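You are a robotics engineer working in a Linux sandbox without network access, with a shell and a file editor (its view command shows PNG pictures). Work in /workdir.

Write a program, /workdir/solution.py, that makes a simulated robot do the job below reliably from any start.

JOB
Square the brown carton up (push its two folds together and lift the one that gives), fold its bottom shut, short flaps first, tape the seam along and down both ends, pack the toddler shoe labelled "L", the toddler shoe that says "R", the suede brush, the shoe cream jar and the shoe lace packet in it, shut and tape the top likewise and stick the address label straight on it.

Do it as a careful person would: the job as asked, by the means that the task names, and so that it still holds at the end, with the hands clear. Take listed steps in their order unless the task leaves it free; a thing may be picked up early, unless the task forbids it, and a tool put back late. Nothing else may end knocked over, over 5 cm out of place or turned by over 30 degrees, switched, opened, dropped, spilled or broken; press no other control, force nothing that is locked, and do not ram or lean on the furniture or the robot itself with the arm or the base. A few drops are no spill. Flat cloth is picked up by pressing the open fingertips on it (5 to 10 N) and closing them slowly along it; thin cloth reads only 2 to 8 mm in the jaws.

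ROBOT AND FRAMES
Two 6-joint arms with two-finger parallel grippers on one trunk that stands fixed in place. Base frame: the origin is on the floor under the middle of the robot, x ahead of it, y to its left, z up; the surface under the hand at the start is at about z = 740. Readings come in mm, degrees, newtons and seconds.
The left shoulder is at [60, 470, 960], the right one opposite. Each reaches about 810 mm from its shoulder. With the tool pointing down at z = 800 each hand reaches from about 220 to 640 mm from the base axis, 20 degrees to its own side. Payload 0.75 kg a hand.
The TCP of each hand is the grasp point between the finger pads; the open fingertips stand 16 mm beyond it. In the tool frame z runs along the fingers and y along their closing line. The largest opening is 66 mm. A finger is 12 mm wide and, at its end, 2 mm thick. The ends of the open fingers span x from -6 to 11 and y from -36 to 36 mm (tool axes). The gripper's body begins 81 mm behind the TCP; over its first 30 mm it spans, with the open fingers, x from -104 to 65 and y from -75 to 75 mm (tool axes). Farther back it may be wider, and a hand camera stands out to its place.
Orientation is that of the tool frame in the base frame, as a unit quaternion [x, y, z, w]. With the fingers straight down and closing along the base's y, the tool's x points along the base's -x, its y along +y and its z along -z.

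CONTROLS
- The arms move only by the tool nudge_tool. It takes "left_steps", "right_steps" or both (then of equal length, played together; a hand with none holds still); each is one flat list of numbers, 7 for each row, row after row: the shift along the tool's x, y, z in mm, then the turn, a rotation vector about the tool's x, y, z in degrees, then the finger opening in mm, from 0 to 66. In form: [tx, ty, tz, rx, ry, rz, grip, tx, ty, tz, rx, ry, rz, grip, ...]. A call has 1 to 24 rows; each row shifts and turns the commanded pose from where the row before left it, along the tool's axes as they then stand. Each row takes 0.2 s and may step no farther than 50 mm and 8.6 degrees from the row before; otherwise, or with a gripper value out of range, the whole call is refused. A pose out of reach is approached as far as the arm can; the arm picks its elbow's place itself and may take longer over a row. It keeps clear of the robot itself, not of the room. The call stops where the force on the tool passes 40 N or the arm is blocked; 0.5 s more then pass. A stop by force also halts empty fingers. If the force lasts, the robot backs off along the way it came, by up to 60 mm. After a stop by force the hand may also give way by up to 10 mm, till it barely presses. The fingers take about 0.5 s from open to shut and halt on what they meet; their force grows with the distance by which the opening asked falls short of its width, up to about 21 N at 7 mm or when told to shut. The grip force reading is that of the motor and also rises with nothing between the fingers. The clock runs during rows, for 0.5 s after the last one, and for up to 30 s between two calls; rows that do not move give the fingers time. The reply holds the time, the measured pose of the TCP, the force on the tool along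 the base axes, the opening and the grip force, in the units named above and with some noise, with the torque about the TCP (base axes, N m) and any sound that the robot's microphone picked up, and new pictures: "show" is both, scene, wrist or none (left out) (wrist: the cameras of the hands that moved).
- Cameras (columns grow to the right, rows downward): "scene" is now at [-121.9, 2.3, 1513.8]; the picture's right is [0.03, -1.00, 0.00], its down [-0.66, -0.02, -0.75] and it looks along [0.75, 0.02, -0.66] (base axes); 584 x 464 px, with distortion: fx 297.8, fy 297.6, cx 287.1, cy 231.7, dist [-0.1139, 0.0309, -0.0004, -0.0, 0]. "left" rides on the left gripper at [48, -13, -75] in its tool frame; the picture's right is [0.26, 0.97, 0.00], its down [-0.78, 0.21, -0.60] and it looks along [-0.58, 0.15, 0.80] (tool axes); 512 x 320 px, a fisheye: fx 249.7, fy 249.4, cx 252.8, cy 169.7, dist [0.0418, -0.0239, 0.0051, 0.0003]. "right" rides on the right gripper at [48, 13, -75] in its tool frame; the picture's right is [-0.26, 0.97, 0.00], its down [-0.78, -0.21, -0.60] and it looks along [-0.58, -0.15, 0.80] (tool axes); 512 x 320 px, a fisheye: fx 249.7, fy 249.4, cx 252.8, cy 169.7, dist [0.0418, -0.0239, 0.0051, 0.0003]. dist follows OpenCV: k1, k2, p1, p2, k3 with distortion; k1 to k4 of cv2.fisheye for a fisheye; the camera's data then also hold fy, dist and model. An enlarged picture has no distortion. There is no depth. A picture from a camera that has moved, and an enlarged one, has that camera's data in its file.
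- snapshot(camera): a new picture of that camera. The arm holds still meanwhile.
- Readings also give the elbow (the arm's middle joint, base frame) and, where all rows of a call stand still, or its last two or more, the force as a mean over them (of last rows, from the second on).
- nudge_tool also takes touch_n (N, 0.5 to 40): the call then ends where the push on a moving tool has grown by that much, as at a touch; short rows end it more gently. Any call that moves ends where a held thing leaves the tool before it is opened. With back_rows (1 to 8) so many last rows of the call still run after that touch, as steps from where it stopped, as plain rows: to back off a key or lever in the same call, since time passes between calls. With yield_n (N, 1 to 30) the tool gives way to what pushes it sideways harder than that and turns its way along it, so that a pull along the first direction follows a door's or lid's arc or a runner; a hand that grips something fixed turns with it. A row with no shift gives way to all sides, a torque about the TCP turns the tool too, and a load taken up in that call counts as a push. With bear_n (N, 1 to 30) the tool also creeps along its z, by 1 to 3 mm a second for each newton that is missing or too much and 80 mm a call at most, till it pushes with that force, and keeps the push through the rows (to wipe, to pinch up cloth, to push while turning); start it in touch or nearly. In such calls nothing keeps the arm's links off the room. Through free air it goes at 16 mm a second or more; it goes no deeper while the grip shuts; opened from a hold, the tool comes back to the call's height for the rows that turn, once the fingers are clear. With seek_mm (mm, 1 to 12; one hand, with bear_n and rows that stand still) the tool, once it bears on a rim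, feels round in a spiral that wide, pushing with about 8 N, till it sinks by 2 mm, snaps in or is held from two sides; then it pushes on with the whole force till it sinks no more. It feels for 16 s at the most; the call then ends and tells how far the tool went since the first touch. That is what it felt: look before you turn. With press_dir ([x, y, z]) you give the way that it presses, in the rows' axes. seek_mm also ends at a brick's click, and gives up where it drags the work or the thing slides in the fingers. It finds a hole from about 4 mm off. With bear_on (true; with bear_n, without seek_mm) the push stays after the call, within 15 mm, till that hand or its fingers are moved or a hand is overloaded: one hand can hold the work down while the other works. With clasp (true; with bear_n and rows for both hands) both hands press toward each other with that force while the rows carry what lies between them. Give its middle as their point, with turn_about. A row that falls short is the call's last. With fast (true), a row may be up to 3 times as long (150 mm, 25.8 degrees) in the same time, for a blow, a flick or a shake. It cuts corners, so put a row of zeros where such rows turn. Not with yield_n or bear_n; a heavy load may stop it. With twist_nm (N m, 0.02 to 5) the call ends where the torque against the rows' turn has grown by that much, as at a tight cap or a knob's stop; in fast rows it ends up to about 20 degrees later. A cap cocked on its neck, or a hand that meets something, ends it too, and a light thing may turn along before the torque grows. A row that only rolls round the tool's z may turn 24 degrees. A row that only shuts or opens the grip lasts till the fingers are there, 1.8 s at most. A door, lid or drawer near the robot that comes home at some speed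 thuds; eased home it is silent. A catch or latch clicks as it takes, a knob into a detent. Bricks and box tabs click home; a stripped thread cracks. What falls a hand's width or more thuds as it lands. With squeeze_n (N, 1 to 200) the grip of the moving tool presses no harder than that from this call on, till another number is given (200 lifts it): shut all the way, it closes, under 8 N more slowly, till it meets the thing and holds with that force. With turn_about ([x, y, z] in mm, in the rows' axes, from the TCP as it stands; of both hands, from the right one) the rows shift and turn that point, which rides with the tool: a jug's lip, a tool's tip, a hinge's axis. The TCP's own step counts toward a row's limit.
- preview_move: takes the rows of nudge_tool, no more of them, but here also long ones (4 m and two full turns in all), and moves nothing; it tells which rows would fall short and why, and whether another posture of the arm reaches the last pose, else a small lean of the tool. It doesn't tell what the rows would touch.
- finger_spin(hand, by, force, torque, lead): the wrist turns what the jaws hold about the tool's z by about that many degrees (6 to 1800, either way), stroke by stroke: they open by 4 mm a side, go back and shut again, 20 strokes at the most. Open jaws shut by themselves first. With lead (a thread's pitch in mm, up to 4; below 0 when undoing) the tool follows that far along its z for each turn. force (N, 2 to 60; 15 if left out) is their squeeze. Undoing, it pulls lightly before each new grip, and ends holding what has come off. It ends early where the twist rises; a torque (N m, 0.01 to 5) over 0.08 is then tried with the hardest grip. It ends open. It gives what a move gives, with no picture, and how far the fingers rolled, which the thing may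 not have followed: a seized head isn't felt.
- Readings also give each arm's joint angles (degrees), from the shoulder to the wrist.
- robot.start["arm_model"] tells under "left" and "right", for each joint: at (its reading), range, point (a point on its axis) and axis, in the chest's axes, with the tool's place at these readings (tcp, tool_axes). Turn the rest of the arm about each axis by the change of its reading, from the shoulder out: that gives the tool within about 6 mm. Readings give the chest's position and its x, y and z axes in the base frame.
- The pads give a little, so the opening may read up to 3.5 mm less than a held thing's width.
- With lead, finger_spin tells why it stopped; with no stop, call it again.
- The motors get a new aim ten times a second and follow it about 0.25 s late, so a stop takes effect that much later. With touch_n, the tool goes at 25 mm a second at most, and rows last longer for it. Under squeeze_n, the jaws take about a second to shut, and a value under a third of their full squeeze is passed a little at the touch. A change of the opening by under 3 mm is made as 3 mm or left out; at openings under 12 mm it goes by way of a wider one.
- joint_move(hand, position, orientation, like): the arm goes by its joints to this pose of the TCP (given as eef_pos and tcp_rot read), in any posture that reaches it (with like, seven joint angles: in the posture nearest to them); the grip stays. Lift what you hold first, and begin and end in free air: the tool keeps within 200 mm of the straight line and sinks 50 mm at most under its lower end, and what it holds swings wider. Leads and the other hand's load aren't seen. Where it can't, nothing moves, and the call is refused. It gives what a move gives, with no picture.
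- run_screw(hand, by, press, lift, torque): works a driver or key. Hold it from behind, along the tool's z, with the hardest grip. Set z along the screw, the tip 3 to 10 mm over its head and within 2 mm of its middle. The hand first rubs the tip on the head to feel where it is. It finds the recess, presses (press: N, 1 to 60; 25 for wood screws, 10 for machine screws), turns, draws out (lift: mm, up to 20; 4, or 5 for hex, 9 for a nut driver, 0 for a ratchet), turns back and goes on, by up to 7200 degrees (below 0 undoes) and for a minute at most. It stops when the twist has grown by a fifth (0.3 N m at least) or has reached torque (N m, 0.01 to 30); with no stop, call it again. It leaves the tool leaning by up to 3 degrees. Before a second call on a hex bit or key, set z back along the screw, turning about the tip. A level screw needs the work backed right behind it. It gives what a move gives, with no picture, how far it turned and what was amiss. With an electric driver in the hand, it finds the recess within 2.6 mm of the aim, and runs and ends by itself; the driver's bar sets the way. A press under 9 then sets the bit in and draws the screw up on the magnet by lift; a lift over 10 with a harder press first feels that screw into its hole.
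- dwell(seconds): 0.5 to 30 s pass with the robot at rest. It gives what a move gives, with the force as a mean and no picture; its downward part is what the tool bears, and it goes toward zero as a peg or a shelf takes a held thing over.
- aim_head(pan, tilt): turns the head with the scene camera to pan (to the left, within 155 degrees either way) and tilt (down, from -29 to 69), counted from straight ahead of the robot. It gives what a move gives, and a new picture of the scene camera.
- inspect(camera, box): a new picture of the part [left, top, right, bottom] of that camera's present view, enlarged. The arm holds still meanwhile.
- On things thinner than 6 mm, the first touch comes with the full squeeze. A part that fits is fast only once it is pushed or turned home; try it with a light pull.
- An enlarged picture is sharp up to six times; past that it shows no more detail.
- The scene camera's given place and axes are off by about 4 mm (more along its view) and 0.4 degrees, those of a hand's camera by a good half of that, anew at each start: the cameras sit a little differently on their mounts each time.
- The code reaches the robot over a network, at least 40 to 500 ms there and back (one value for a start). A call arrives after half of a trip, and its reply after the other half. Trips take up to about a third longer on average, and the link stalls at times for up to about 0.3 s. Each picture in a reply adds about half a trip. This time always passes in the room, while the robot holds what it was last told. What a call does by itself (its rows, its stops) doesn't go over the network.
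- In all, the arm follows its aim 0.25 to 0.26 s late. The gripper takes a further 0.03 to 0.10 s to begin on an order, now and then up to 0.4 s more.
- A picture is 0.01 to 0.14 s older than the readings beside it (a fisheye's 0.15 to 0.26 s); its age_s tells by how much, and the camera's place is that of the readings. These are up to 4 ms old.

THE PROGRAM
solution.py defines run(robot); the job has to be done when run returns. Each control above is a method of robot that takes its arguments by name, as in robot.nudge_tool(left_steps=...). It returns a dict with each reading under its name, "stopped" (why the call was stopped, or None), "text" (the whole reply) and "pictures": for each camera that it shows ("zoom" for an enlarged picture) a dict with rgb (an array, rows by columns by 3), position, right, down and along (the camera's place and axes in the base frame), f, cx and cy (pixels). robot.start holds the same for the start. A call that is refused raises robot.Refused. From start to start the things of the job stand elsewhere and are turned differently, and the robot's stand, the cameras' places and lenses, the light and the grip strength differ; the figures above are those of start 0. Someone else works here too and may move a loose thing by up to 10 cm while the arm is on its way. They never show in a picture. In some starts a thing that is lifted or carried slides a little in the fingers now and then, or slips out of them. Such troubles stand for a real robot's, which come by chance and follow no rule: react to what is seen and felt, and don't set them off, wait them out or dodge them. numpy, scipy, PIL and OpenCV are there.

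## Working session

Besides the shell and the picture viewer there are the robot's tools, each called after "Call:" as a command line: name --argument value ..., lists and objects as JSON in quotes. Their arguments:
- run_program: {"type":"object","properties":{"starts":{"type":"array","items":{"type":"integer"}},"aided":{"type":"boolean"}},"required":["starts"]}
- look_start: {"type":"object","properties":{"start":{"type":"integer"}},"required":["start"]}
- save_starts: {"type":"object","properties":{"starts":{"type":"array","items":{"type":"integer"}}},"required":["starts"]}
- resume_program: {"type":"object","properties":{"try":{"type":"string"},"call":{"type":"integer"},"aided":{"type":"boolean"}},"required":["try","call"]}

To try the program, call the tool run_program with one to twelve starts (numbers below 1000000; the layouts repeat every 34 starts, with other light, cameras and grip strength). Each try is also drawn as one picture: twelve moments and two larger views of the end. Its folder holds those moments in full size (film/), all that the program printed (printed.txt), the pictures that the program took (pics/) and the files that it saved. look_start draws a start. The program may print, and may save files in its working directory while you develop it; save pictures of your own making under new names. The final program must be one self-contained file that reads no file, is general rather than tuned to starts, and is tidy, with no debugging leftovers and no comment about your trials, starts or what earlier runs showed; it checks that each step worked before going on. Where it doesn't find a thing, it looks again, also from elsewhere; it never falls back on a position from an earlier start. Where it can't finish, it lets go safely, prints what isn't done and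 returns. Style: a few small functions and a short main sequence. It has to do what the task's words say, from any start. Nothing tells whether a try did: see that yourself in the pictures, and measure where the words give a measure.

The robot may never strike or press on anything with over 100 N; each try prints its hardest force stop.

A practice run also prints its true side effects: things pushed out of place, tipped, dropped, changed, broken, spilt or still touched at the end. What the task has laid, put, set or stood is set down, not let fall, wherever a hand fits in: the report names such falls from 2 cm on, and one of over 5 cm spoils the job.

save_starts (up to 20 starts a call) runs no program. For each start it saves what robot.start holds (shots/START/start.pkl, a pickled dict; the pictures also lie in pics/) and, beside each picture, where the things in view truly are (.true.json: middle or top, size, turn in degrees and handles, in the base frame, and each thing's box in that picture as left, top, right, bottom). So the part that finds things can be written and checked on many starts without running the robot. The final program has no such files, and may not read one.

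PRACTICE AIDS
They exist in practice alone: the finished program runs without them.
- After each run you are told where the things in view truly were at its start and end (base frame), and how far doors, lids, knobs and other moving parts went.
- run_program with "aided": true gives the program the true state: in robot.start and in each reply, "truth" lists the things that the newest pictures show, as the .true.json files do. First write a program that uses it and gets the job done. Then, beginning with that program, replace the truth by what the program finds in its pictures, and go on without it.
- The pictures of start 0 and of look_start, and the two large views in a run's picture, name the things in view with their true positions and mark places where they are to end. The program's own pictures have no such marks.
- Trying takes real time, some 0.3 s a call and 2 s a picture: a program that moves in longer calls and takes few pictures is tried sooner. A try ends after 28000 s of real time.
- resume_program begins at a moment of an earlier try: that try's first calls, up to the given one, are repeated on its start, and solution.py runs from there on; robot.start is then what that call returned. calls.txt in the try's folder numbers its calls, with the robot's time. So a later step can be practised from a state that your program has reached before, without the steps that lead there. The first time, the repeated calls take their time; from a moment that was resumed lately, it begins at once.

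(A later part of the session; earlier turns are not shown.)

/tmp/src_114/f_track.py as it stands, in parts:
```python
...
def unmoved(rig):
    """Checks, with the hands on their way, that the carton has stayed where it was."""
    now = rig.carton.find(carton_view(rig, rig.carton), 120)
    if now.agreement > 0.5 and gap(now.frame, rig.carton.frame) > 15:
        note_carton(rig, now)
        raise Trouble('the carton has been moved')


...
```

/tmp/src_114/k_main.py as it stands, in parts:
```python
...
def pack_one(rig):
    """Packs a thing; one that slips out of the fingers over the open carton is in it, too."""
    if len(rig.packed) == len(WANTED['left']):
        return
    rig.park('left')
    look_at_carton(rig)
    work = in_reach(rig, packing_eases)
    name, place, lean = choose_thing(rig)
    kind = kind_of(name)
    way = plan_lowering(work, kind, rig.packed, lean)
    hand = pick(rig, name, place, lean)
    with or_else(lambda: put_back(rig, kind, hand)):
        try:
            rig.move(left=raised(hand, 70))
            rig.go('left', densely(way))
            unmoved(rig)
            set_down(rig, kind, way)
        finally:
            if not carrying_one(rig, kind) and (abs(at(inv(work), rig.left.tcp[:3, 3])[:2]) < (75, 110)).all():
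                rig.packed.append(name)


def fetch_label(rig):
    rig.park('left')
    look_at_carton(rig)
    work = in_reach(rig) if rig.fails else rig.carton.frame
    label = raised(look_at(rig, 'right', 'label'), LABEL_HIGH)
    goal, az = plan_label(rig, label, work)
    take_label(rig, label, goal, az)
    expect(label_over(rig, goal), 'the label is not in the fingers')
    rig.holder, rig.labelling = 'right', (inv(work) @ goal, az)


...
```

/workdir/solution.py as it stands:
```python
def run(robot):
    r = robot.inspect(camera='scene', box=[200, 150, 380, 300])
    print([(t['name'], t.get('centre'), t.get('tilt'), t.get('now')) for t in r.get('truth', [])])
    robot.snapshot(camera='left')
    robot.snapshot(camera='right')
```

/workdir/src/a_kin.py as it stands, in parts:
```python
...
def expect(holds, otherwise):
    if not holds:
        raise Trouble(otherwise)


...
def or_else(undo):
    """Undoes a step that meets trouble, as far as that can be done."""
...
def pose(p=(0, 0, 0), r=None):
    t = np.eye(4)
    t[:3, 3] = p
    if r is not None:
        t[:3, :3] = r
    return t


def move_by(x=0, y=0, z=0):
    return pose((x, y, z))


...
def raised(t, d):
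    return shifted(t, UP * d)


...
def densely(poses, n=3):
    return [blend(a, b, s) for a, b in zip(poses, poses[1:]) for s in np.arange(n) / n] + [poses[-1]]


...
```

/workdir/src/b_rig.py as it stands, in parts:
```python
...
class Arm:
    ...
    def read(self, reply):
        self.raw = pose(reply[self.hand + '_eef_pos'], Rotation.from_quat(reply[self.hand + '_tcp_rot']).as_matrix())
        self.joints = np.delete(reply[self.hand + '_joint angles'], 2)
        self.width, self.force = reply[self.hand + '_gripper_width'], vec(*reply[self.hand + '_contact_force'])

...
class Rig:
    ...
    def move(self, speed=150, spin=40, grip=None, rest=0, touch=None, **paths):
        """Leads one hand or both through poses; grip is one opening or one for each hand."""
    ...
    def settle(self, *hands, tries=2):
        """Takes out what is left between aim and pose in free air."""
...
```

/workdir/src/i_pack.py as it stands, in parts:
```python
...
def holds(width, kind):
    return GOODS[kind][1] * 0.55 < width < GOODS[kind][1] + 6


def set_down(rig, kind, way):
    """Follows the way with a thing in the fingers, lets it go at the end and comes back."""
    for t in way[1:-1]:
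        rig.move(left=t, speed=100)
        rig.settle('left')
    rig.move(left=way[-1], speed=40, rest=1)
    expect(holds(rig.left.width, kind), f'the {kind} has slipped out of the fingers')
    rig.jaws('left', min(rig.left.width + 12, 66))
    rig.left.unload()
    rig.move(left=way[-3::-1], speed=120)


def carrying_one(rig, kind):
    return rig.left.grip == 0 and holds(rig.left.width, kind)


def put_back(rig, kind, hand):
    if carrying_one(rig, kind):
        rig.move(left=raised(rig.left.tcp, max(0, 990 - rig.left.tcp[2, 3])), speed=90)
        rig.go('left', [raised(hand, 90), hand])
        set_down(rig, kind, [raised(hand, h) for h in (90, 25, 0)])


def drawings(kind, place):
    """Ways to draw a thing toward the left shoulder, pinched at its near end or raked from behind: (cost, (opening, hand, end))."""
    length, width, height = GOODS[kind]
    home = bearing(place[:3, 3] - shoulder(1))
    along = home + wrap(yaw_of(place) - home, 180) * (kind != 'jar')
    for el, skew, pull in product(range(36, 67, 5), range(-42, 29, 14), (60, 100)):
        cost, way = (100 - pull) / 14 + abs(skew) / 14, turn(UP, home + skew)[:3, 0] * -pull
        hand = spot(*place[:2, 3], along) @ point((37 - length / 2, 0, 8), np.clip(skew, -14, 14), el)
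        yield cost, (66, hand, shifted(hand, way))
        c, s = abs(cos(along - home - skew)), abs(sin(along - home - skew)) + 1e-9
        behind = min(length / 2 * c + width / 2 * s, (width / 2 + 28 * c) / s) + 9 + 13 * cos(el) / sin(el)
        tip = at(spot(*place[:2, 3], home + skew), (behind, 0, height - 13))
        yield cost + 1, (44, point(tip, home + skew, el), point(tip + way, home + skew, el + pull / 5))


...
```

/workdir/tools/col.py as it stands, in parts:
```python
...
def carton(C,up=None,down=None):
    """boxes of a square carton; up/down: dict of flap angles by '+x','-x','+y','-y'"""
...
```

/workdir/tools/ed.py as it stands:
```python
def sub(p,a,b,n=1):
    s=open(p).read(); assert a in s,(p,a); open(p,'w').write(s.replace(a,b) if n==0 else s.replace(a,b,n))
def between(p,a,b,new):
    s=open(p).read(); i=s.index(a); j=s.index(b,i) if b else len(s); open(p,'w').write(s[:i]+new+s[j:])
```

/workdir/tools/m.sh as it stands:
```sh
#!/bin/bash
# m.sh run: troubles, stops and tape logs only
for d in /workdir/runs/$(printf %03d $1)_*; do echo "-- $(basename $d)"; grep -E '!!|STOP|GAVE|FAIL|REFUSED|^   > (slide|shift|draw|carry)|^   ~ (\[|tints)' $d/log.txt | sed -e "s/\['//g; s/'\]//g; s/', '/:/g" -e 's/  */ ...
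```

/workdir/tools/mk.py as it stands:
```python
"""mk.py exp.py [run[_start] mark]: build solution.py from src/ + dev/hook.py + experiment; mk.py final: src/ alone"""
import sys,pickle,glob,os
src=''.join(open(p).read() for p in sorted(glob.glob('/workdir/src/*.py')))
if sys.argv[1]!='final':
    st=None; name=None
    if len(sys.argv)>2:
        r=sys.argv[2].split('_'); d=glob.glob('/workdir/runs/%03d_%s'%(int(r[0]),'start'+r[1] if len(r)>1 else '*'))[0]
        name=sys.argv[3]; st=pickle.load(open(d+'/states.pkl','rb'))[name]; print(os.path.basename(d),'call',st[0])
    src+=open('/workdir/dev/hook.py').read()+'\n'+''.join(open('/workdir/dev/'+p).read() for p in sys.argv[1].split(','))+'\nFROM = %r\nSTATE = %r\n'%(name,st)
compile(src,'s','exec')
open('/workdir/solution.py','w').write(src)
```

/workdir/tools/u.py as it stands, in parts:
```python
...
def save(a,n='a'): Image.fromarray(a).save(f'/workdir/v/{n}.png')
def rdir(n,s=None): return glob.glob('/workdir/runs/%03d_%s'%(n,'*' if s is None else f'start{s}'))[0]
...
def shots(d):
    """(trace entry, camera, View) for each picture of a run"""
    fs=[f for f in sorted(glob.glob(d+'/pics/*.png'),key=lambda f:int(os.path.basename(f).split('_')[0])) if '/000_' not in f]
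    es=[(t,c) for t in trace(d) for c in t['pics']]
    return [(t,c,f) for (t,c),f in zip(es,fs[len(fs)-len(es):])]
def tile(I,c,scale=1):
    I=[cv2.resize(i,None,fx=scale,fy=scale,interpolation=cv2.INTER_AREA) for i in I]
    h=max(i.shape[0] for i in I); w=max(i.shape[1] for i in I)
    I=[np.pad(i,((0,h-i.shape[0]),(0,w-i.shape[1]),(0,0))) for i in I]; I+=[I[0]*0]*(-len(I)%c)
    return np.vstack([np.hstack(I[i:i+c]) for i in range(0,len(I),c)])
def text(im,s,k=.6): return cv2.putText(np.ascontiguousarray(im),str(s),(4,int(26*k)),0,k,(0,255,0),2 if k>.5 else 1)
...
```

```bash
cd /workdir/src && cat > /tmp/e3.py <<'E'
exec(open('/workdir/tools/ed.py').read())
between('i_pack.py','def set_down','    expect(holds(rig.left.width','''def set_down(rig, kind, way):
    """Follows the way with a thing in the fingers, lets it go and comes back; a hand that catches on an edge tries beside it."""
    rig.move(left=way[1], speed=100)
    rig.settle('left')
    for aside in (pose(), move_by(y=7), move_by(y=-7), move_by(-7)):
        rig.move(left=[t @ aside for t in way[1:3]], speed=100)
        if gap(rig.left.tcp, rig.left.aim) < 14:
            rig.settle('left')
            break
    rig.move(left=way[3], speed=40, rest=1)
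''')
sub('i_pack.py','way[-3::-1]','way[1::-1]')
between('i_pack.py','def put_back','def drawings','''def over_carton(rig):
    return (abs(at(inv(rig.carton.frame), rig.left.tcp[:3, 3])[:2]) < (75, 110)).all()


def put_back(rig, kind, hand, way):
    if carrying_one(rig, kind):
        rig.move(left=[rig.left.aim] + [t for t in way[1::-1] if over_carton(rig) and t[2, 3] > rig.left.aim[2, 3]], speed=90)
        rig.go('left', [raised(hand, 90), hand])
        set_down(rig, kind, [raised(hand, h) for h in (90, 55, 20, 0)])


''')
between('k_main.py','    with or_else(lambda: put_back','def fetch_label','''    try:
        with or_else(lambda: put_back(rig, kind, hand, way)):
            rig.move(left=raised(hand, 70))
            rig.go('left', densely(way))
            unmoved(rig)
            set_down(rig, kind, way)
    finally:
        if over_carton(rig):
            rig.packed.append(name)


''')
sub('k_main.py','one that slips out of the fingers over the open carton is in it, too.','one that leaves the fingers too soon, but over the open carton, is in it as well.')
E
python3 /tmp/e3.py; cd ..; cat src/h_tape.py; cat dev/n7.py; cat /tmp/lat.py /tmp/nt.py
```

```text
# ---------------------------------------------------------------- the tape gun

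GUN_HIGH, ROLLER, GUN_LEAN = 29, vec(142, -51.5, -1), 55
GUN_POINTS = np.vstack([prism(circle(36, 7.5, 55), -25, 25), prism(circle(*ROLLER[:2], 11), -28, 28), shell((-153, -25, -19), (-27, -5, 17))])
HANDLE = np.vstack([prism(oblong(129 - 2 * x, 19.5 - 2 * y, -88.5, -16.8), z - 17.5, 17.5 - z)
                    for x, y, z in ((0, 4, 4), (4, 0, 4), (4, 4, 0), (1.7, 1.7, 1.7))])
OVER_FAR_END = (-150, 30, 5, -35)
FAR_END = [(-146, -52, -8, 2), (-108, -45, -16, 5), (-96, -24, -19, 6), (-76, 14, -24, 7)]
FAR_CORNER = [(-138, -3, -12), (-132, 24, 4)]
NEAR_CORNER = [(126, 4, 30, 2), (148, 8, 50)]
NEAR_END = [(145, -15, 76), (104, -15, 76, 3), (96, -50, 66, 2)]
CUT = [(140, -36, 60), (138, -36, 32), (168, -5, 25), (160, 70, 15), (60, 70, 10)]


def gun_boxes(gun):
    roll = [box(gun @ move_by(36, 7.5) @ turn(UP, a), (-52, -24, -29), (52, 24, 26)) for a in (0, 45, 90, 135)]
    return roll + [box(gun, (-153, -27, -29), (-20, -5, 18)), box(gun, (30, -63, -29), (153, -10, 29))]


def on_gun(lean=GUN_LEAN, roll=180):
    """The hand on the handle, in the gun's frame."""
    return point((-47 + 16 * cos(lean), -15, -1 - 16 * sin(lean)), 0, lean, roll)


DRAWING = raised(on_gun(85, 0), 8)


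def gun_at(work, s, h, tilt, t=0):
    """The gun with its roller s along the seam, h over it and t beside it, its nose tilted from straight down toward the far end."""
    return work @ move_by(t, s, LID + h) @ turn(AHEAD, -tilt) @ turn(UP, 180) @ turn(LEFT, 90) @ pose(-ROLLER)


def on_nose(gun, tip=0, yaw=0, pull=0):
    """The gun turned by yaw about its nose, drawn back by pull and tipped up on it."""
    nose = vec(148, -52, -GUN_HIGH)
    return gun @ pose(nose) @ turn(UP, yaw) @ move_by(-pull) @ turn(LEFT, tip) @ pose(-nose)


def tipping(gun):
    return [on_nose(gun, a, 0, 230 * (1 - cos(a))) for a in range(0, 57, 4)]


def carrying(gun, work):
    start, end = tipping(gun)[-1], gun_at(work, *OVER_FAR_END)
    return [raised(start, 25), raised(blend(start, end, 0.5), 25), end]


def gun_round(gun, work):
    """All that the gun goes through, from the table to the near end of the seam."""
    keys = [FAR_END[0], (-105, -25, -22), (0, 0, 12), NEAR_END[1]]
    return tipping(gun) + densely(carrying(gun, work) + [gun_at(work, *key) for key in keys])


def shifting(gun, goal):
    """The hand's way as it draws the gun over the table on its nose."""
    way = [gun] + [on_nose(t, 3) for t in densely([gun, goal], 5)] + [goal]
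    return [t @ DRAWING for t in way]


def drawing_ease(rig, gun, place):
    """The least room that the gun, and the hand that draws it, have on their way to the place."""
    return min(room(-1, shifting(gun, place)) + 4, ease(rig, 'right', densely([gun, place])[1:], 50, DRAWING, GUN_POINTS, -6))


def ready_place(rig, gun, work):
    """Where the gun had best lie to be picked up: where it is, unless the hand cannot follow it from there."""
    def eases(place):
        yield room(-1, [t @ on_gun() for t in gun_round(place, work)]) + 4
        yield clear_of_things(rig, at(place @ on_gun(), hand_points(50))) + 8
        yield clear_of_things(rig, np.vstack([at(t, GUN_POINTS) for t in tipping(place)[::2] + densely(carrying(place, work))])) + 6
        yield 15 if place is gun else drawing_ease(rig, gun, place)
    others = [(7 + abs(yaw) / 8 + abs(pull) / 40 + aside / 30, shifted(on_nose(gun, 0, yaw, pull), -aside * LEFT))
              for yaw, pull, aside in product(range(-32, 17, 8), range(-40, 161, 40), (0, 30))]
    with rig.without('gun'):
        return best_place([(0, gun)] + others, eases)


def look_at_gun(rig):
    gun = raised(look_at(rig, 'right', 'gun'), GUN_HIGH)
    rig.gun_home = gun if rig.gun_home is None else rig.gun_home
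    return gun


def grasp_gun(rig, way):
    """Takes the handle in a posture that suits the hand's whole way."""
    rig.go('right', [back(way[0], 90)] + way, grip=50)
    rig.move(right=back(way[0], 52))
    rig.settle('right')
    rig.move(right=way[0], speed=60)
    rig.settle('right')
    expect(17 < rig.jaws('right', 0) < 27, 'the handle of the tape gun is not in the fingers')


def let_gun_go(rig):
    rig.jaws('right', 45)
    rig.move(right=back(rig.right.aim, 100))


def shift_gun(rig, gun, goal):
    way = shifting(gun, goal)
    grasp_gun(rig, way)
    rig.move(right=way, speed=70, spin=20, rest=1)
    let_gun_go(rig)
    note(rig, 'gun', raised(goal, -GUN_HIGH))
    return look_at_gun(rig)


def check_hold(rig):
    """Notes how the hand holds the gun, by the outlines of handle, hub and roll in its camera: the handle slides and pivots."""
    view, before = rig.snap('right'), rig.right.tcp @ inv(rig.hold)
    view.hidden[:] = 0
    r, g, b = cv2.split(cv2.GaussianBlur(view.rgb, (0, 0), 0.8) + np.float32(12))
    red, vivid = np.clip(3 * (r - g) / (r + g) - 0.4, 0, 1), np.clip(2.5 * (r - b) / (r + b) - 0.3, 0, 1)
    parts = (HANDLE, red), (prism(circle(36.5, 9, 38), 24), red), (prism(circle(36.5, 9, 55), -24, 24), vivid)
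    placed = lambda z: before @ move_by(*z[:3] * (10, 2, 10) - (45, 15, 0)) @ turn(LEFT, 8 * z[3]) @ turn(UP, 5 * z[4]) @ move_by(45, 15)
    gun, fitting = fit_outlines(view, parts, placed, np.zeros(5), (14, 9, 5, 3, 2, 1.5), 3)
    expect(rig.right.width > 15 and fitting > 0.3, 'the tape gun is not in the fingers')
    rig.hold = inv(gun) @ rig.right.tcp
    return gun


def lift_gun(rig, gun, work):
    """Tips the gun up on its nose before lifting it, so that it does not pivot in the fingers."""
    rig.hold = on_gun()
    rig.move(right=[t @ rig.hold for t in tipping(gun)], speed=80, spin=25)
    rig.right.burden = vec(*at(inv(rig.hold), (25, 0, -4)), 4)
    rig.move(right=[t @ rig.hold for t in carrying(gun, work)], speed=100, spin=30)
    check_hold(rig)


def bring_gun_back(rig, gun, work):
    """Takes the gun off the carton, wherever it is, to just over the place that it came from."""
    above, *way = carrying(gun, work)
    t, s, h = at(inv(work) @ rig.right.aim @ inv(rig.hold), ROLLER)
    if abs(t) < 50 and h < LID + 30 and s > -110:
        roll(rig, work, CUT[2:] if s > 110 else [(s, 50, 15, -30)], 90)
    try:
        rig.move(right=[t @ rig.hold for t in way[::-1] * int(abs(t) < 50) + [above]], speed=120, spin=35)
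    except Trouble:
        rig.right.cargo = at(inv(rig.hold), GUN_POINTS)
        with rig.without('gun'):
            rig.go('right', [t @ rig.hold for t in [above] + tipping(gun)[::-1]])
    with suppress(Trouble):
        check_hold(rig)
    rig.move(right=above @ rig.hold)
    rig.settle('right')


def put_gun(rig, gun, work):
    """Sets the gun down nose first where it came from."""
    if rig.right.grip == 0 and rig.right.width > 15:
        bring_gun_back(rig, gun, work)
        rig.move(right=tipping(gun)[-1] @ rig.hold, speed=50)
        rig.right.unload()
        rig.move(right=[t @ rig.hold for t in tipping(gun)[::-1]], speed=80, spin=25, rest=1)
    rig.right.unload()
    let_gun_go(rig)


def take_gun(rig, work):
    """Picks the gun up and gives the place that it came from."""
    gun = look_at_gun(rig)
    ready = ready_place(rig, gun, work)
    if ready is not gun:
        gun = shift_gun(rig, gun, ready)
    grasp_gun(rig, [t @ on_gun() for t in gun_round(gun, work)])
    with or_else(lambda: put_gun(rig, gun, work)):
        lift_gun(rig, gun, work)
        expect(at(rig.hold, (0, 0, 16))[2] < -7 + 2 * rig.fails, 'the tape gun has slid toward the fingertips')
    return gun


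def roll(rig, work, keys, speed=40, force=0):
    way = [rig.right.pushing(gun_at(work, *key) @ rig.hold, -force * UP, at(inv(rig.hold), ROLLER)) for key in keys]
    rig.move(right=way, speed=speed, spin=25, rest=1)


def roll_down(rig, work):
    """Rolls down the near end, following the carton as it gives way; by as much less as the wall has made the gun droop in the jaws."""
    roll(rig, work, NEAR_END[:1], 60)
    shut, (high, low) = rig.right.width, np.array(NEAR_END[1:])
    roll(rig, work, [high], 35)
    roll(rig, work, [low + (high - low) * np.clip((rig.right.width - shut) / 2.6, 0, 1)], 35)


def roll_tape(rig, work):
    """Rolls the tape up the far end, along the seam and down the near end, and tears it off over the blade.

    The left hand makes way for the roller, and then bears on the seam again so that the last push does not turn the carton."""
    beside = lambda h, t=55, s=-10: work @ point((t, s, LID + h), 185, 30, 180)
    roll(rig, work, FAR_END[:1], 80)
    rig.settle('right')
    roll(rig, work, FAR_END[1:], 35)
    roll(rig, work, FAR_CORNER, 60)
    check_hold(rig)
    roll(rig, work, [(-106, 19, 11)], 60)
    roll(rig, work, [(s, 11, 12, 4) for s in (-105, -75, -45, -15)], force=13)
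    rig.move(left=[raised(rig.left.aim, 35), beside(25)])
    rig.move(left=beside(-14), speed=40)
    roll(rig, work, [(s, 11, 12, 4) for s in (15, 45, 75, 110)], force=13)
    roll(rig, work, NEAR_CORNER, 60)
    rig.move(left=[beside(8), beside(8, 3, -45), beside(-14, 3, -45)], speed=60)
    check_hold(rig)
    roll_down(rig, work)
    roll(rig, work, CUT[:2], 50)
    roll(rig, work, CUT[2:], 90)
    rig.move(left=[raised(rig.left.aim, 50), beside(120, 195)])


def tape_contrasts(view, face, stations):
    """How much the middle of a face differs in colour from its sides, at these stations along it."""
    channels = cv2.split(np.log(cv2.GaussianBlur(view.rgb, (0, 0), 0.8) + np.float32(10)))
    patch = lambda s, t: np.median([view.sample(c, view.project(at(face, shell((t - 6, s - 3, 0), (t + 6, s + 3, 0), 3)))) for c in channels], axis=1)
    return vec(*(np.fmin(*(size(patch(s, 11 * side) - patch(s, 40 * side)) for side in (1, -1))) for s in stations))


def tape_on(rig):
    """Whether tape shows down both ends and along the seam; there, glare may hide it from one of the cameras."""
    lid = rig.carton.frame @ move_by(z=LID)
    near, far = (lid @ turn(UP, a) @ move_by(y=123.5) @ turn(AHEAD, -90) for a in (0, 180))
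    front = rig.zoom(lid[:3, 3], 170)
    rig.go('right', [peering(-1, at(far, (0, 20, 0)), 160, lid @ point((0, 0, 0), 25, 50, -90))], grip=66)
    behind = rig.snap('right')
    ends = np.r_[tape_contrasts(front, near, (12, 30)), tape_contrasts(behind, far, (12, 30))]
    seam = np.fmax(*(tape_contrasts(view, lid, range(108, -109, -18)) for view in (front, behind)))
    return not (ends < 0.16).any() and (seam < 0.12).sum() < 4
UNTIL = 'home'
def roll_down(rig, work, f=roll_down):
    global SHOW
    SHOW = True
    try: f(rig, work)
    finally: SHOW = False
"""true gun centre in the true carton frame at each hold check vs believed; true carton pose vs believed"""
exec(open('/workdir/tools/u.py').read())
for run in sys.argv[1:]:
  for d in (rdirs(int(run)) if '_' not in run else [rdir(*map(int,run.split('_')))]):
    T=trace(d); out=[]
    for i,e in enumerate(T):
        if e.get('tag')=='check_hold' and e['r'].get('truth'):
            tr={t['name']:t for t in e['r']['truth']}; c=e['carton'][1]; W=c['place']@c['attitude']
            k=T[i-1]['at']
            if 'lift_gun' in k: out=[]; continue
            if 'brown carton' not in tr or 'red tape gun' not in tr: continue
            b=tr['brown carton']; P=spot(*b['centre'][:2],yaw_of(W)+wrap(b['yaw']+90-yaw_of(W),180),W[2,3]-TABLE)
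            P=min((P@move_by(x) for x in (86.7,-86.7)),key=lambda p:gap(p,W)); D=inv(W)@P
            g=at(inv(P),tr['red tape gun']['centre']); h=at(inv(P),tr['red tape gun']['handles'][0])
            tip=g+(g-h)*142/92
            nr=at(D,(0,123.5,0)); fr=at(D,(0,-123.5,0))
            out.append('box n%3.0f f%3.0f s%3.0f'%(nr[0],fr[0],D[1,3])+' tip%4.0f'%tip[0]*('bring_gun_back' not in k))
            if 'bring_gun_back' in k: print(os.path.basename(d)[9:].rjust(5),'B' if W[2,3]>840 else 'T',' | '.join(out)); out=[]
"""nt.py runs: state of the near-end moves"""
exec(open('/workdir/tools/u.py').read())
import re
for run in sys.argv[1:]:
  for d in (rdirs(int(run)) if '_' not in run else [rdir(*map(int,run.split('_')))]):
    T=trace(d); tints=re.findall(r'tints (\S+ \S+)\n',open(d+'/log.txt').read())[::2]; k=0; last=None
    for i,e in enumerate(T):
        if 'rig' in e and e.get('carton'): last=e
        if e.get('tag')=='check_hold' and ('roll_down' in T[i+1]['at']):
            z,s,m,j,w=e['rig'][1]['right']; c=e['carton'][1]; W=c['place']@c['attitude']
            hold=inv(gun_at(W,*NEAR_END[0]))@T[i+1]['aim']['right']
            out=[]
            for x in T[i+1:i+5]:
                r=x['r']; q=np.delete(r['right_joint angles'],2)
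                tcp=shifted(arm_frames(-1,q+z)[-1],s)@inv(arm_frames(-1,q)[-1])@pose(r['right_eef_pos'],Rotation.from_quat(r['right_tcp_rot']).as_matrix())
                g=inv(W)@tcp@inv(hold); p=at(g,ROLLER)-(0,0,LID)
                tilt=np.degrees(np.arctan2(-g[1,0],-g[2,0]))
                out.append('t%3.0f s%4.0f h%4.0f a%3.0f w%.1f dq%5.2f %s'%(*p,tilt,r['right_gripper_width'],(q-x['q']['right'])[0],(r.get('heard') or '  ')[:2]))
            print(os.path.basename(d)[9:].rjust(5),'B' if W[2,3]>840 else 'T',tints[k].rjust(6) if k<len(tints) else '?','F%2.0f'%T[i+1]['r']['right_gripper_force'],' | '.join(out[1:3]),'| %.0f %.0f %.0f'%(W[0,3],W[1,3],yaw_of(W))); k+=1
```

```bash
cd /workdir && python3 /tmp/nt.py 113 114 2>&1 | cut -c1-150; python3 /tmp/lat.py 114; cat /tmp/lat2.py
```

```text
 1021 B  53 50 F31 t  2 s 112 h -16 a 75 w21.6 dq 0.80 ri | t  2 s 105 h -49 a 66 w21.6 dq 0.78 ri | 373 -6 63
 1021 T  57 54 F31 t  2 s 112 h -15 a 76 w21.6 dq 0.79 ri | t  3 s 105 h -48 a 66 w21.6 dq 0.76 ri | 396 -18 61
 1025 B  51 48 F32 t  3 s 128 h -17 a 74 w22.4 dq 1.93 ri | t  3 s 121 h -40 a 67 w23.2 dq 1.83 ri | 373 24 64
 1025 T  59 58 F33 t  3 s 115 h -14 a 75 w21.7 dq 1.00 ri | t  3 s 110 h -49 a 65 w21.7 dq 1.18 ri | 384 23 66
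 1027 B  50 47 F26 t  2 s 111 h -17 a 76 w21.8 dq 0.69 ri | t  2 s 106 h -51 a 65 w22.4 dq 0.70 ri | 361 20 62
 1027 T  59 56 F25 t  3 s 114 h -15 a 75 w21.8 dq 0.77 ri | t  3 s 109 h -51 a 65 w22.1 dq 1.04 ri | 384 24 66
 1029 B  49 47 F33 t  2 s 113 h -18 a 75 w21.7 dq 0.80 ri | t  1 s 107 h -52 a 65 w21.7 dq 0.96 ri | 371 -9 62
 1029 T  54 50 F33 t  3 s 114 h -14 a 76 w21.7 dq 0.84 ri | t  4 s 107 h -49 a 65 w21.7 dq 0.87 ri | 397 -16 62
 1032 B  55 51 F32 t  2 s 114 h -17 a 75 w21.6 dq 0.81 ri | t  2 s 108 h -50 a 65 w21.6 dq 0.96 ri | 366 -4 61
 1032 T  74 70 F33 t  3 s 114 h -14 a 75 w21.6 dq 0.80 ri | t  3 s 107 h -48 a 65 w21.6 dq 1.01 ri | 404 -21 62
 1003 B    0 0 F25 t  2 s 111 h -18 a 75 w21.8 dq 0.63    | t  3 s 106 h -47 a 66 w22.3 dq 0.80    | 361 -15 64
 1003 B    1 1 F25 t  3 s 111 h -18 a 76 w21.8 dq 0.67    | t  2 s 106 h -48 a 66 w22.3 dq 0.90 sn | 381 -10 64
 1003 B  46 44 F25 t  2 s 111 h -17 a 76 w21.8 dq 0.69 ri | t  2 s 105 h -49 a 66 w22.1 dq 0.87 ri | 383 -12 64
 1003 T  41 36 F25 t  4 s 113 h -14 a 76 w21.8 dq 0.77 ri | t  5 s 108 h -46 a 66 w22.3 dq 0.89 ri | 386 7 66
 1034 B  39 36 F34 t  3 s 127 h -19 a 74 w23.0 dq 1.94 ri | t  3 s 121 h -36 a 69 w23.7 dq 1.71 ri | 362 -5 61
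 1034 T  51 47 F33 t  1 s 113 h -15 a 76 w21.8 dq 0.82 ri | t  2 s 106 h -47 a 66 w21.8 dq 0.96 ri | 381 -1 61
 1036 B  51 48 F33 t  4 s 113 h -18 a 75 w21.8 dq 0.51 ri | t  4 s 106 h -51 a 65 w21.8 dq 0.74 ri | 368 -4 61
 1038 B  59 55 F22 t  3 s 115 h -16 a 75 w23.9 dq 1.00 ri | t  5 s 114 h -22 a 73 w24.1 dq 0.94    | 363 -7 63
 1038 T  68 67 F22 t  2 s 115 h -14 a 75 w24.5 dq 1.15 ri | t  3 s 115 h -14 a 75 w24.5 dq 1.05    | 392 -20 61
 1039 B  42 39 F23 t  2 s 113 h -16 a 75 w22.6 dq 0.77 ri | t  3 s 108 h -38 a 69 w22.9 dq 0.90 ri | 362 -7 62
 1040 B  53 49 F33 t  2 s 113 h -17 a 75 w21.8 dq 0.86 ri | t  2 s 110 h -51 a 65 w21.8 dq 1.18 ri | 372 -10 62
 1040 T  67 61 F33 t  3 s 115 h -15 a 75 w21.8 dq 0.92 ri | t  3 s 108 h -48 a 65 w21.8 dq 1.03 ri | 390 -18 61
 1041 B    1 0 F25 t  2 s 108 h -18 a 76 w21.8 dq 0.28    | t  1 s 100 h -50 a 66 w21.8 dq 0.48    | 370 -11 61
 1041 B  65 63 F25 t  2 s 113 h -18 a 75 w22.2 dq 0.82 ri | t  2 s 107 h -47 a 67 w23.0 dq 0.81 ri | 378 -10 63
 1041 T  71 61 F26 t  3 s 112 h -15 a 76 w21.8 dq 0.82 ri | t  3 s 106 h -49 a 66 w22.6 dq 0.81 ri | 382 -28 61
 1042 B  49 45 F31 t  3 s 112 h -18 a 76 w21.7 dq 0.65 ri | t  3 s 106 h -50 a 66 w21.7 dq 0.93 ri | 371 -10 62
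 1042 T  54 49 F31 t  2 s 113 h -14 a 76 w21.7 dq 0.76 ri | t  3 s 106 h -49 a 65 w21.7 dq 0.78 ri | 388 -19 62
 1003 B box n -1 f -3 s  3 tip  -2 | box n  1 f -1 s -1 tip   3 | box n-11 f  0 s-25
 1003 B box n -2 f -2 s  4 tip  -1 | box n  1 f  1 s -0 tip  -0 | box n-12 f  1 s-24
 1003 B box n -2 f -3 s  3 tip  -5 | box n  2 f  2 s -2 tip  -1 | box n -3 f  5 s-26
 1003 T box n  1 f -1 s -7 tip   2 | box n  1 f -1 s -8 tip   1 | box n  5 f -1 s-28
 1034 B box n -3 f 10 s  9 tip -19 | box n -5 f  8 s  9 tip   3 | box n -5 f  8 s  7
 1034 T box n  1 f -2 s -4 tip  -3 | box n  1 f -2 s -4 tip   0 | box n  2 f -2 s-30
 1036 B box n  1 f  0 s  3 tip  -6 | box n  0 f -1 s  2 tip   4 | box n -2 f  1 s-25
 1038 B box n -1 f -0 s  4 tip   7 | box n -1 f -0 s  4 tip  -1 | box n -1 f -1 s  4
 1038 T box n  1 f -3 s -1 tip  12 | box n  1 f -3 s -1 tip  -4 | box n  1 f -3 s -1
 1039 B box n  2 f -1 s  2 tip  -0 | box n  2 f -1 s  2 tip  -1 | box n -6 f -0 s-13
 1040 B box n  0 f -0 s  1 tip  -4 | box n -1 f -1 s  0 tip   1 | box n -3 f  1 s-22
 1040 T box n  0 f -1 s -4
 1040 T box n -0 f -2 s -5 tip  -0 | box n -0 f -2 s -5 tip  -1 | box n  2 f -4 s-30
 1041 B box n -2 f -1 s 12 tip  -3 | box n -2 f -1 s 12 tip  -2 | box n-13 f  0 s-30
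 1041 B box n -2 f -2 s -1 tip  -1 | box n -0 f  0 s -1 tip  -2 | box n -9 f  0 s-13
 1041 T box n -1 f -2 s -6 tip  -9 | box n -1 f -2 s -6 tip  -3 | box n -0 f -2 s-23
 1042 B box n  0 f -3 s  1 tip  -1 | box n  0 f -3 s  1 tip  -4 | box n -9 f  1 s-21
 1042 T box n -1 f -1 s -3 tip  -2 | box n -1 f -1 s -3 tip  -3 | box n  2 f -3 s-30
"""true roller place in the true carton frame in roll_down"""
exec(open('/workdir/tools/u.py').read())
for run in sys.argv[1:]:
  for d in (rdirs(int(run)) if '_' not in run else [rdir(*map(int,run.split('_')))]):
    T=trace(d); out=[]
    for i,e in enumerate(T):
        if e.get('carton') and e['carton'][0]=='Carton': c=e['carton'][1]; W=c['place']@c['attitude']
        if 'roll_down' in e['at'] and e['r'].get('truth'):
            tr={t['name']:t for t in e['r']['truth']}
            b=tr['brown carton']; P=spot(*b['centre'][:2],yaw_of(W)+wrap(b['yaw']+90-yaw_of(W),180),W[2,3]-TABLE)
            P=min((P@move_by(x) for x in (86.7,-86.7)),key=lambda p:gap(p,W)); D=inv(W)@P
            G=tr['red tape gun']; g=at(inv(P),G['centre']); h=at(inv(P),G['handles'][0])
            tip=g+(g-h)*142/92; nr=at(D,(0,123.5,0))
            print(os.path.basename(d)[9:].rjust(5),'box n%3.0f s%3.0f yaw%3.0f'%(nr[0],D[1,3],yaw_of(D)),'tip t %4.0f'%tip[0],'gun yaw',wrap(G['yaw']-b['yaw']),'tilt',G['tilt'],e['r'].get('heard'),e['r']['right_gripper_width'],vec(*e['r']['left_contact_force']))
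```

```bash
cd /workdir && cat dev/n6.py; python3 tools/mk.py u.py,n6.py 114_1003 shut1
```

```text
UNTIL = 'tape1'
def roll_down(rig, work, f=roll_down):
    global SHOW
    SHOW = True
    try: f(rig, work)
    finally: SHOW = False
def tape_on(rig, f=tape_on): f(rig); return True
114_start1003 call 171
```

Call:
resume_program --try "114_start1003" --call 171 --aided true

```text
start 1003: the program ran to its end; ended at 481 s after 54 calls; force stops 0; side effects: none; picture: runs/116_start1003/film.png
truly, at the start (base frame, mm): brown carton middle [487.0, 167.0, 742.0], turned -83.0 degrees; toddler shoe middle [472.0, 487.0, 762.0], turned -13.0 degrees; brown carton inside top [442.0, 161.0, 828.0], turned -83.0 degrees; toddler shoe middle [789.0, 498.0, 762.0], turned -165.0 degrees; suede brush middle [712.0, 224.0, 754.0], turned -114.0 degrees; shoe cream jar middle [647.0, 489.0, 759.0], turned 27.0 degrees; shoe lace packet middle [510.0, 348.0, 751.0], turned -4.0 degrees; address label middle [565.0, -377.0, 815.0], turned -82.0 degrees; brown carton left bottom flap middle [393.0, 191.0, 749.0], turned to 0.0 degrees (shut 90.0, open 0.0); brown carton left wall middle [482.0, 202.0, 749.0], turned to 2.0 degrees (shut 90.0, open 0.0); brown carton front bottom flap middle [393.0, 155.0, 742.0], turned to 0.0 degrees (shut 90.0, open 0.0); brown carton back bottom flap middle [415.0, -13.0, 752.0], turned to 0.0 degrees (shut 90.0, open 0.0); brown carton right bottom flap middle [423.0, -48.0, 745.0], turned to -0.0 degrees (shut 90.0, open 0.0); brown carton left top flap middle [571.0, 213.0, 749.0], turned to 0.0 degrees (shut 90.0, open 0.0); brown carton back wall middle [508.0, -1.0, 752.0], turned to 178.0 degrees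 (shut 90.0, open 0.0); brown carton front top flap middle [580.0, 179.0, 742.0], turned to 0.0 degrees (shut 90.0, open 0.0)
truly, at the end (base frame, mm): brown carton middle [347.0, -106.0, 876.0], turned -24.0 degrees; toddler shoe middle [472.0, 487.0, 762.0], turned -13.0 degrees; brown carton inside top [382.0, -26.0, 921.0], turned -24.0 degrees; toddler shoe middle [789.0, 498.0, 762.0], turned -165.0 degrees; suede brush middle [712.0, 224.0, 754.0], turned -114.0 degrees; shoe cream jar middle [647.0, 489.0, 759.0], turned 27.0 degrees; shoe lace packet middle [510.0, 348.0, 751.0], turned -4.0 degrees; address label middle [565.0, -377.0, 815.0], turned -82.0 degrees; brown carton right bottom flap middle [458.0, -58.0, 923.0], turned to 90.0 degrees (shut 90.0, open 0.0); brown carton right wall middle [497.0, -77.0, 876.0], turned to 87.7 degrees (shut 90.0, open 0.0); brown carton front bottom flap middle [365.0, -66.0, 927.0], turned to 90.2 degrees (shut 90.0, open 0.0); brown carton back bottom flap middle [406.0, 11.0, 927.0], turned to 90.3 degrees (shut 90.0, open 0.0); brown carton right top flap middle [497.0, -77.0, 787.0], turned to -0.0 degrees (shut 90.0, open 0.0); red tape gun middle [502.0, -234.0, 769.0], turned 7.0 degrees; brown carton back wall middle [423.0, 50.0, 876.0], turned to 92.3 degrees (shut 90.0, open 0.0); brown carton left bottom flap middle [313.0, 3.0, 923.0], turned to 90.0 degrees (shut 90.0, open 0.0)
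truly, parts that move: brown carton left bottom flap turns from 90 (shut) to 0 (open) degrees: 0 at the start, 0 to 113.2 on the way, 90 at the end; brown carton left wall turns from 90 (shut) to 0 (open) degrees: 2 at the start, 2 to 91.4 on the way, 87.7 at the end; brown carton front bottom flap turns from 90 (shut) to 0 (open) degrees: 0 at the start, -1.9 to 90.3 on the way, 90.2 at the end; brown carton back bottom flap turns from 90 (shut) to 0 (open) degrees: 0 at the start, -2.5 to 90.3 on the way, 90.3 at the end; brown carton right bottom flap turns from 90 (shut) to 0 (open) degrees: -0 at the start, -0 to 116.8 on the way, 90 at the end; brown carton left top flap turns from 90 (shut) to 0 (open) degrees: 0 at the start, 0 to 0 on the way, 0 at the end; brown carton back wall turns from 90 (shut) to 0 (open) degrees: 178 at the start, 88.6 to 178 on the way, 92.3 at the end; brown carton front top flap turns from 90 (shut) to 0 (open) degrees: 0 at the start, -3.4 to 6.9 on the way, 0.5 at the end
```

```bash
cd /workdir && bash tools/m.sh 116 | cut -c1-300; python3 /tmp/lat2.py 116; python3 /tmp/nt.py 116; python3 /tmp/lat.py 116; python3 - <<'E'
exec(open('/workdir/tools/u.py').read())
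d=rdir(116,1003); S=shots(d)
I=[text(cv2.resize(np.array(Image.open(f).convert('RGB'))[130:330,190:400],None,fx=2.4,fy=2.4,interpolation=cv2.INTER_CUBIC),t['n']) for t,c,f in S if 'roll_down' in t['at']]
save(tile(I,3))
E
```

```text
-- 116_start1003
shift_gun (585 -208 -2) (500 -237 6);
 ~ [0 -2 -1 1] | | rr(25) | | [3 -1 -2 2] | | rrr | rrr | | [2 0 -2 0] | | r | r | | S | [4 0 0 0]
 T 43 42; T 49 53; T 21 15 8 1 3 7 14 16 18 21 22 23 23; T 32 37 38 40 43 44 47 49 52 51 49 48 51;
 1003 box n  2 s -2 yaw -0 tip t   -1 gun yaw 0.0 tilt 90 None 21.6 [-0.8  1.3  9.7]
 1003 box n -5 s-25 yaw  2 tip t   11 gun yaw -1.0 tilt 90 rip 21.8 [-1.7  1.8 10.4]
 1003 box n -5 s-25 yaw  2 tip t    6 gun yaw -2.0 tilt 90 rip 22.3 [-0.5  1.  11.2]
 1003 B  43 42 F25 t  2 s 111 h -17 a 75 w21.8 dq 0.60 ri | t  2 s 106 h -47 a 66 w22.3 dq 0.77 ri | 361 -15 64
 1003 B box n  1 f -0 s  3 tip  -5 | box n  2 f  1 s -2 tip   3 | box n -5 f  2 s-25
```

```bash
cd /workdir && for r in 110 111 112 113; do echo run $r; python3 /tmp/lat2.py $r | cut -c1-100; done
```

```text
run 110
run 111
  144 box n  1 s  3 yaw -0 tip t   -5 gun yaw 1.0 tilt 90 None 21.8 [ 0.3 -1.3 13.3]
  144 box n  1 s  3 yaw -0 tip t  -14 gun yaw -2.0 tilt 93 rip 24.4 [-0.1 -0.3 12.7]
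  144 box n  1 s  3 yaw -0 tip t  -15 gun yaw -2.0 tilt 93 None 24.4 [ 0.6  0.1 12.9]
 1019 box n -1 s  2 yaw -0 tip t   -0 gun yaw 1.0 tilt 90 None 21.8 [-0.6  0.1 13.2]
 1019 box n-10 s-17 yaw  3 tip t   11 gun yaw -2.0 tilt 90 rip 21.8 [-0.5 -0.1 12.1]
 1019 box n-12 s-22 yaw  4 tip t   18 gun yaw -1.0 tilt 91 None 21.8 [ 0.6  0.6 12.4]
 1019 box n  2 s  8 yaw -0 tip t   -3 gun yaw 1.0 tilt 90 None 21.8 [-1.1  0.7 13.7]
 1019 box n-12 s-10 yaw  5 tip t   16 gun yaw -3.0 tilt 91 rip 21.8 [-0.7  1.1 13.6]
 1019 box n-13 s-18 yaw  5 tip t   19 gun yaw -2.0 tilt 91 None 21.8 [-0.6  1.1 12.5]
 1019 box n  2 s  2 yaw -0 tip t   -3 gun yaw 1.0 tilt 90 None 21.8 [ 0.5 -1.3 12.7]
 1019 box n-10 s-15 yaw  4 tip t   14 gun yaw -2.0 tilt 90 rip 21.8 [ 1.   0.1 13.3]
 1019 box n-12 s-19 yaw  5 tip t   18 gun yaw -2.0 tilt 91 None 21.9 [-0.1  0.  12.3]
 1044 box n -2 s  2 yaw  0 tip t    0 gun yaw 0.0 tilt 90 None 21.7 [ 0.4 -0.4 12.9]
 1044 box n-10 s-16 yaw  3 tip t   12 gun yaw -2.0 tilt 90 rip 21.7 [-0.3  0.2 11.7]
 1044 box n-13 s-18 yaw  4 tip t   18 gun yaw -2.0 tilt 91 None 22.1 [ 0.7 -0.1 12.6]
 1044 box n -1 s  7 yaw  1 tip t    1 gun yaw -1.0 tilt 90 None 21.7 [ 0.2  0.  12.2]
 1044 box n -9 s-13 yaw  4 tip t   13 gun yaw -3.0 tilt 90 rip 21.7 [ 0.3 -0.9 12.5]
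 1044 box n -9 s-13 yaw  4 tip t   15 gun yaw -3.0 tilt 91 rip 22.5 [ 0.8 -0.3 12.2]
 1056 box n  3 s  1 yaw -1 tip t    2 gun yaw 1.0 tilt 90 None 21.7 [-0.4  0.7 12.9]
 1056 box n -9 s-18 yaw  3 tip t   15 gun yaw -2.0 tilt 90 rip 21.7 [-0.3 -0.1 12.7]
 1056 box n-12 s-24 yaw  4 tip t   20 gun yaw -2.0 tilt 91 None 21.9 [-1.1  0.1 13.1]
 1056 box n  4 s  1 yaw -1 tip t   -1 gun yaw 2.0 tilt 90 None 21.7 [ 0.7  0.6 12.1]
 1056 box n -7 s-18 yaw  3 tip t   18 gun yaw -1.0 tilt 91 rip 21.7 [ 0.  -0.7 12. ]
 1056 box n -9 s-23 yaw  4 tip t   23 gun yaw -2.0 tilt 91 None 22.0 [ 0.6 -0.1 11.9]
 1056 box n  2 s  0 yaw -1 tip t    3 gun yaw 1.0 tilt 90 None 21.7 [ 0.7  0.1 12.1]
 1056 box n -9 s-19 yaw  3 tip t   20 gun yaw -2.0 tilt 91 rip 21.7 [-0.2 -0.7 13.1]
 1056 box n -9 s-24 yaw  3 tip t   21 gun yaw -1.0 tilt 91 None 22.0 [ 0.7  0.4 12.6]
run 112
 1019 box n -1 s  2 yaw -0 tip t   -1 gun yaw 1.0 tilt 90 None 21.8 [ 0.2  0.5 11.5]
 1019 box n -4 s-17 yaw  1 tip t   10 gun yaw 1.0 tilt 90 rip 21.8 [-1.2  1.2 11. ]
 1019 box n -8 s-22 yaw  2 tip t   14 gun yaw 0.0 tilt 91 rip 21.8 [-0.5  1.  11. ]
run 113
 1021 box n -1 s  3 yaw -0 tip t   -0 gun yaw 0.0 tilt 90 None 21.6 [-1.6  1.2 10.7]
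 1021 box n -9 s-21 yaw  2 tip t    8 gun yaw -2.0 tilt 90 rip 21.6 [-0.3  1.3 10.7]
 1021 box n -9 s-27 yaw  2 tip t   10 gun yaw -2.0 tilt 90 rip 21.6 [-2.   1.2 10.9]
 1021 box n  1 s -3 yaw -1 tip t    1 gun yaw -179.0 tilt 90 None 21.6 [-6.6  5.6  9.8]
 1021 box n  3 s-27 yaw -2 tip t    1 gun yaw -178.0 tilt 90 rip 21.6 [-5.6  4.6  9.2]
 1021 box n  3 s-32 yaw -2 tip t   -1 gun yaw -178.0 tilt 90 rip 21.6 [-3.5  2.1 10.4]
 1025 box n -5 s  4 yaw  2 tip t    7 gun yaw -1.0 tilt 90 None 21.7 [-2.9  2.9 11.5]
 1025 box n -7 s  3 yaw  3 tip t    1 gun yaw -2.0 tilt 91 rip 22.4 [-0.1 -0.1  9.7]
 1025 box n -7 s  3 yaw  3 tip t    1 gun yaw -3.0 tilt 91 rip 23.2 [-1.1 -0.5 10.6]
 1025 box n -0 s -5 yaw -1 tip t    1 gun yaw -179.0 tilt 90 None 21.7 [-5.8  3.8  9.6]
 1025 box n  1 s-25 yaw -1 tip t    2 gun yaw -178.0 tilt 90 rip 21.7 [-4.6  3.5 10.8]
 1025 box n  1 s-29 yaw -1 tip t    1 gun yaw -178.0 tilt 91 rip 21.7 [-2.8  2.1  9.2]
 1027 box n  1 s -0 yaw -1 tip t   -1 gun yaw 1.0 tilt 90 None 21.8 [-1.5  1.  10.7]
 1027 box n -6 s-20 yaw  1 tip t    5 gun yaw -1.0 tilt 90 rip 21.8 [-2.3  1.2 11.2]
 1027 box n -6 s-20 yaw  1 tip t    3 gun yaw -1.0 tilt 91 rip 22.4 [-2.   1.3 10.6]
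 1027 box n -0 s -5 yaw -1 tip t   -0 gun yaw -179.0 tilt 90 None 21.8 [-4.4  4.1 10.2]
 1027 box n  1 s-23 yaw -1 tip t    2 gun yaw -178.0 tilt 90 rip 21.8 [-3.7  3.5 10.4]
 1027 box n  1 s-23 yaw -1 tip t    2 gun yaw -177.0 tilt 91 rip, snap, rip 22.1 [-3.8  2.6 10.4]
 1029 box n  0 s  1 yaw -0 tip t    0 gun yaw 1.0 tilt 90 None 21.7 [ 0.8 -0.6 11.1]
 1029 box n -6 s-20 yaw  2 tip t    7 gun yaw -1.0 tilt 90 rip 21.7 [ 0.2 -1.  11.2]
 1029 box n -7 s-26 yaw  2 tip t    8 gun yaw -1.0 tilt 90 rip 21.7 [-0.5  1.2 11.5]
 1029 box n -0 s -4 yaw -0 tip t   -0 gun yaw -180.0 tilt 90 None 21.7 [-4.   3.4  8.2]
 1029 box n  3 s-24 yaw -1 tip t    2 gun yaw -178.0 tilt 90 rip 21.7 [-3.6  2.5  8.7]
 1029 box n  3 s-30 yaw -1 tip t    1 gun yaw -178.0 tilt 90 rip 21.7 [-3.6  2.1  8.2]
 1032 box n  0 s  1 yaw -0 tip t    1 gun yaw 2.0 tilt 90 None 21.6 [ 0.4  0.7 11.2]
 1032 box n -7 s-16 yaw  2 tip t    8 gun yaw 0.0 tilt 90 rip 21.6 [ 0.7  0.3 11. ]
 1032 box n-11 s-21 yaw  3 tip t   10 gun yaw 0.0 tilt 91 rip 21.6 [-0.1  0.3 11.4]
 1032 box n  0 s -3 yaw -0 tip t   -2 gun yaw -178.0 tilt 90 None 21.6 [-0.7  1.8  8.7]
 1032 box n  2 s-22 yaw -0 tip t    3 gun yaw -177.0 tilt 91 rip 21.6 [-1.   1.4  8.3]
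 1032 box n  2 s-27 yaw -0 tip t    0 gun yaw -177.0 tilt 91 rip 21.6 [-0.3  1.4  9.9]
```

```bash
cd /workdir && grep -E 'tints|~ \[' runs/114_start1003/log.txt | cut -c1-120 | head -15;  grep -E 'tints|~ \[' runs/114_start1041/log.txt | cut -c1-120 | head -5; python3 - <<'E'
exec(open('/workdir/tools/u.py').read())
I=[]
for s in (1003,1041):
    d=rdir(114,s); S=shots(d)
    I+=[text(np.array(Image.open(f).convert('RGB')),'%d %d'%(s,t['n'])) for t,c,f in S if t.get('tag')=='tape_on' and c=='zoom'][:3]
save(tile(I,3,.75))
E
```

```text
   ~ [0 -2 0 1] |  | rr(25) |  | [4 0 -2 2] |  | rrr | rrr |  | [4 0 -1 0] |  |  |  |  | S | [5 0 1 0]
   ~ tints 0 0
   ~ tints 50 53
   ~ tints 18 12 5 3 5 10 14 17 18 21 22 23 21
   ~ tints 31 37 38 40 42 44 48 50 54 52 51 48 49
   ~ [0 -1 0 1] |  | rr(25) |  | [5 0 -1 2] |  | rrr | rrr |  | [4 0 -1 0] |  |  | Sr |  | S | [6 1 2 0]
   ~ tints 1 1
   ~ tints 49 54
   ~ tints 20 13 8 1 4 6 11 16 18 20 22 23 22
   ~ tints 31 38 39 40 42 44 47 54 55 53 51 50 48
   ~ [0 -2 -1 1] |  | rr(25) |  | [3 -2 -3 2] |  | rrr | rrr |  | [2 0 -4 0] |  | r | r |  | S | [4 0 -1 0]
   ~ tints 46 44
   ~ tints 50 54
   ~ tints 22 16 9 2 5 4 8 15 17 20 23 23 22
   ~ tints 32 37 38 41 42 44 47 53 54 52 51 50 49
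   ~ [0 -2 0 0] |  | rr(25) |  | [3 0 0 1] |  | rrr | rrr | r | [3 1 0 0] |  |  |  |  | S | [4 1 1 0]
   ~ tints 1 0
   ~ tints 39 38
   ~ tints 55 52 53 52 52 52 52 52 51 49 49 50 49
   ~ tints 24 18 17 19 20 21 22 22 21 29 25 24 21
```

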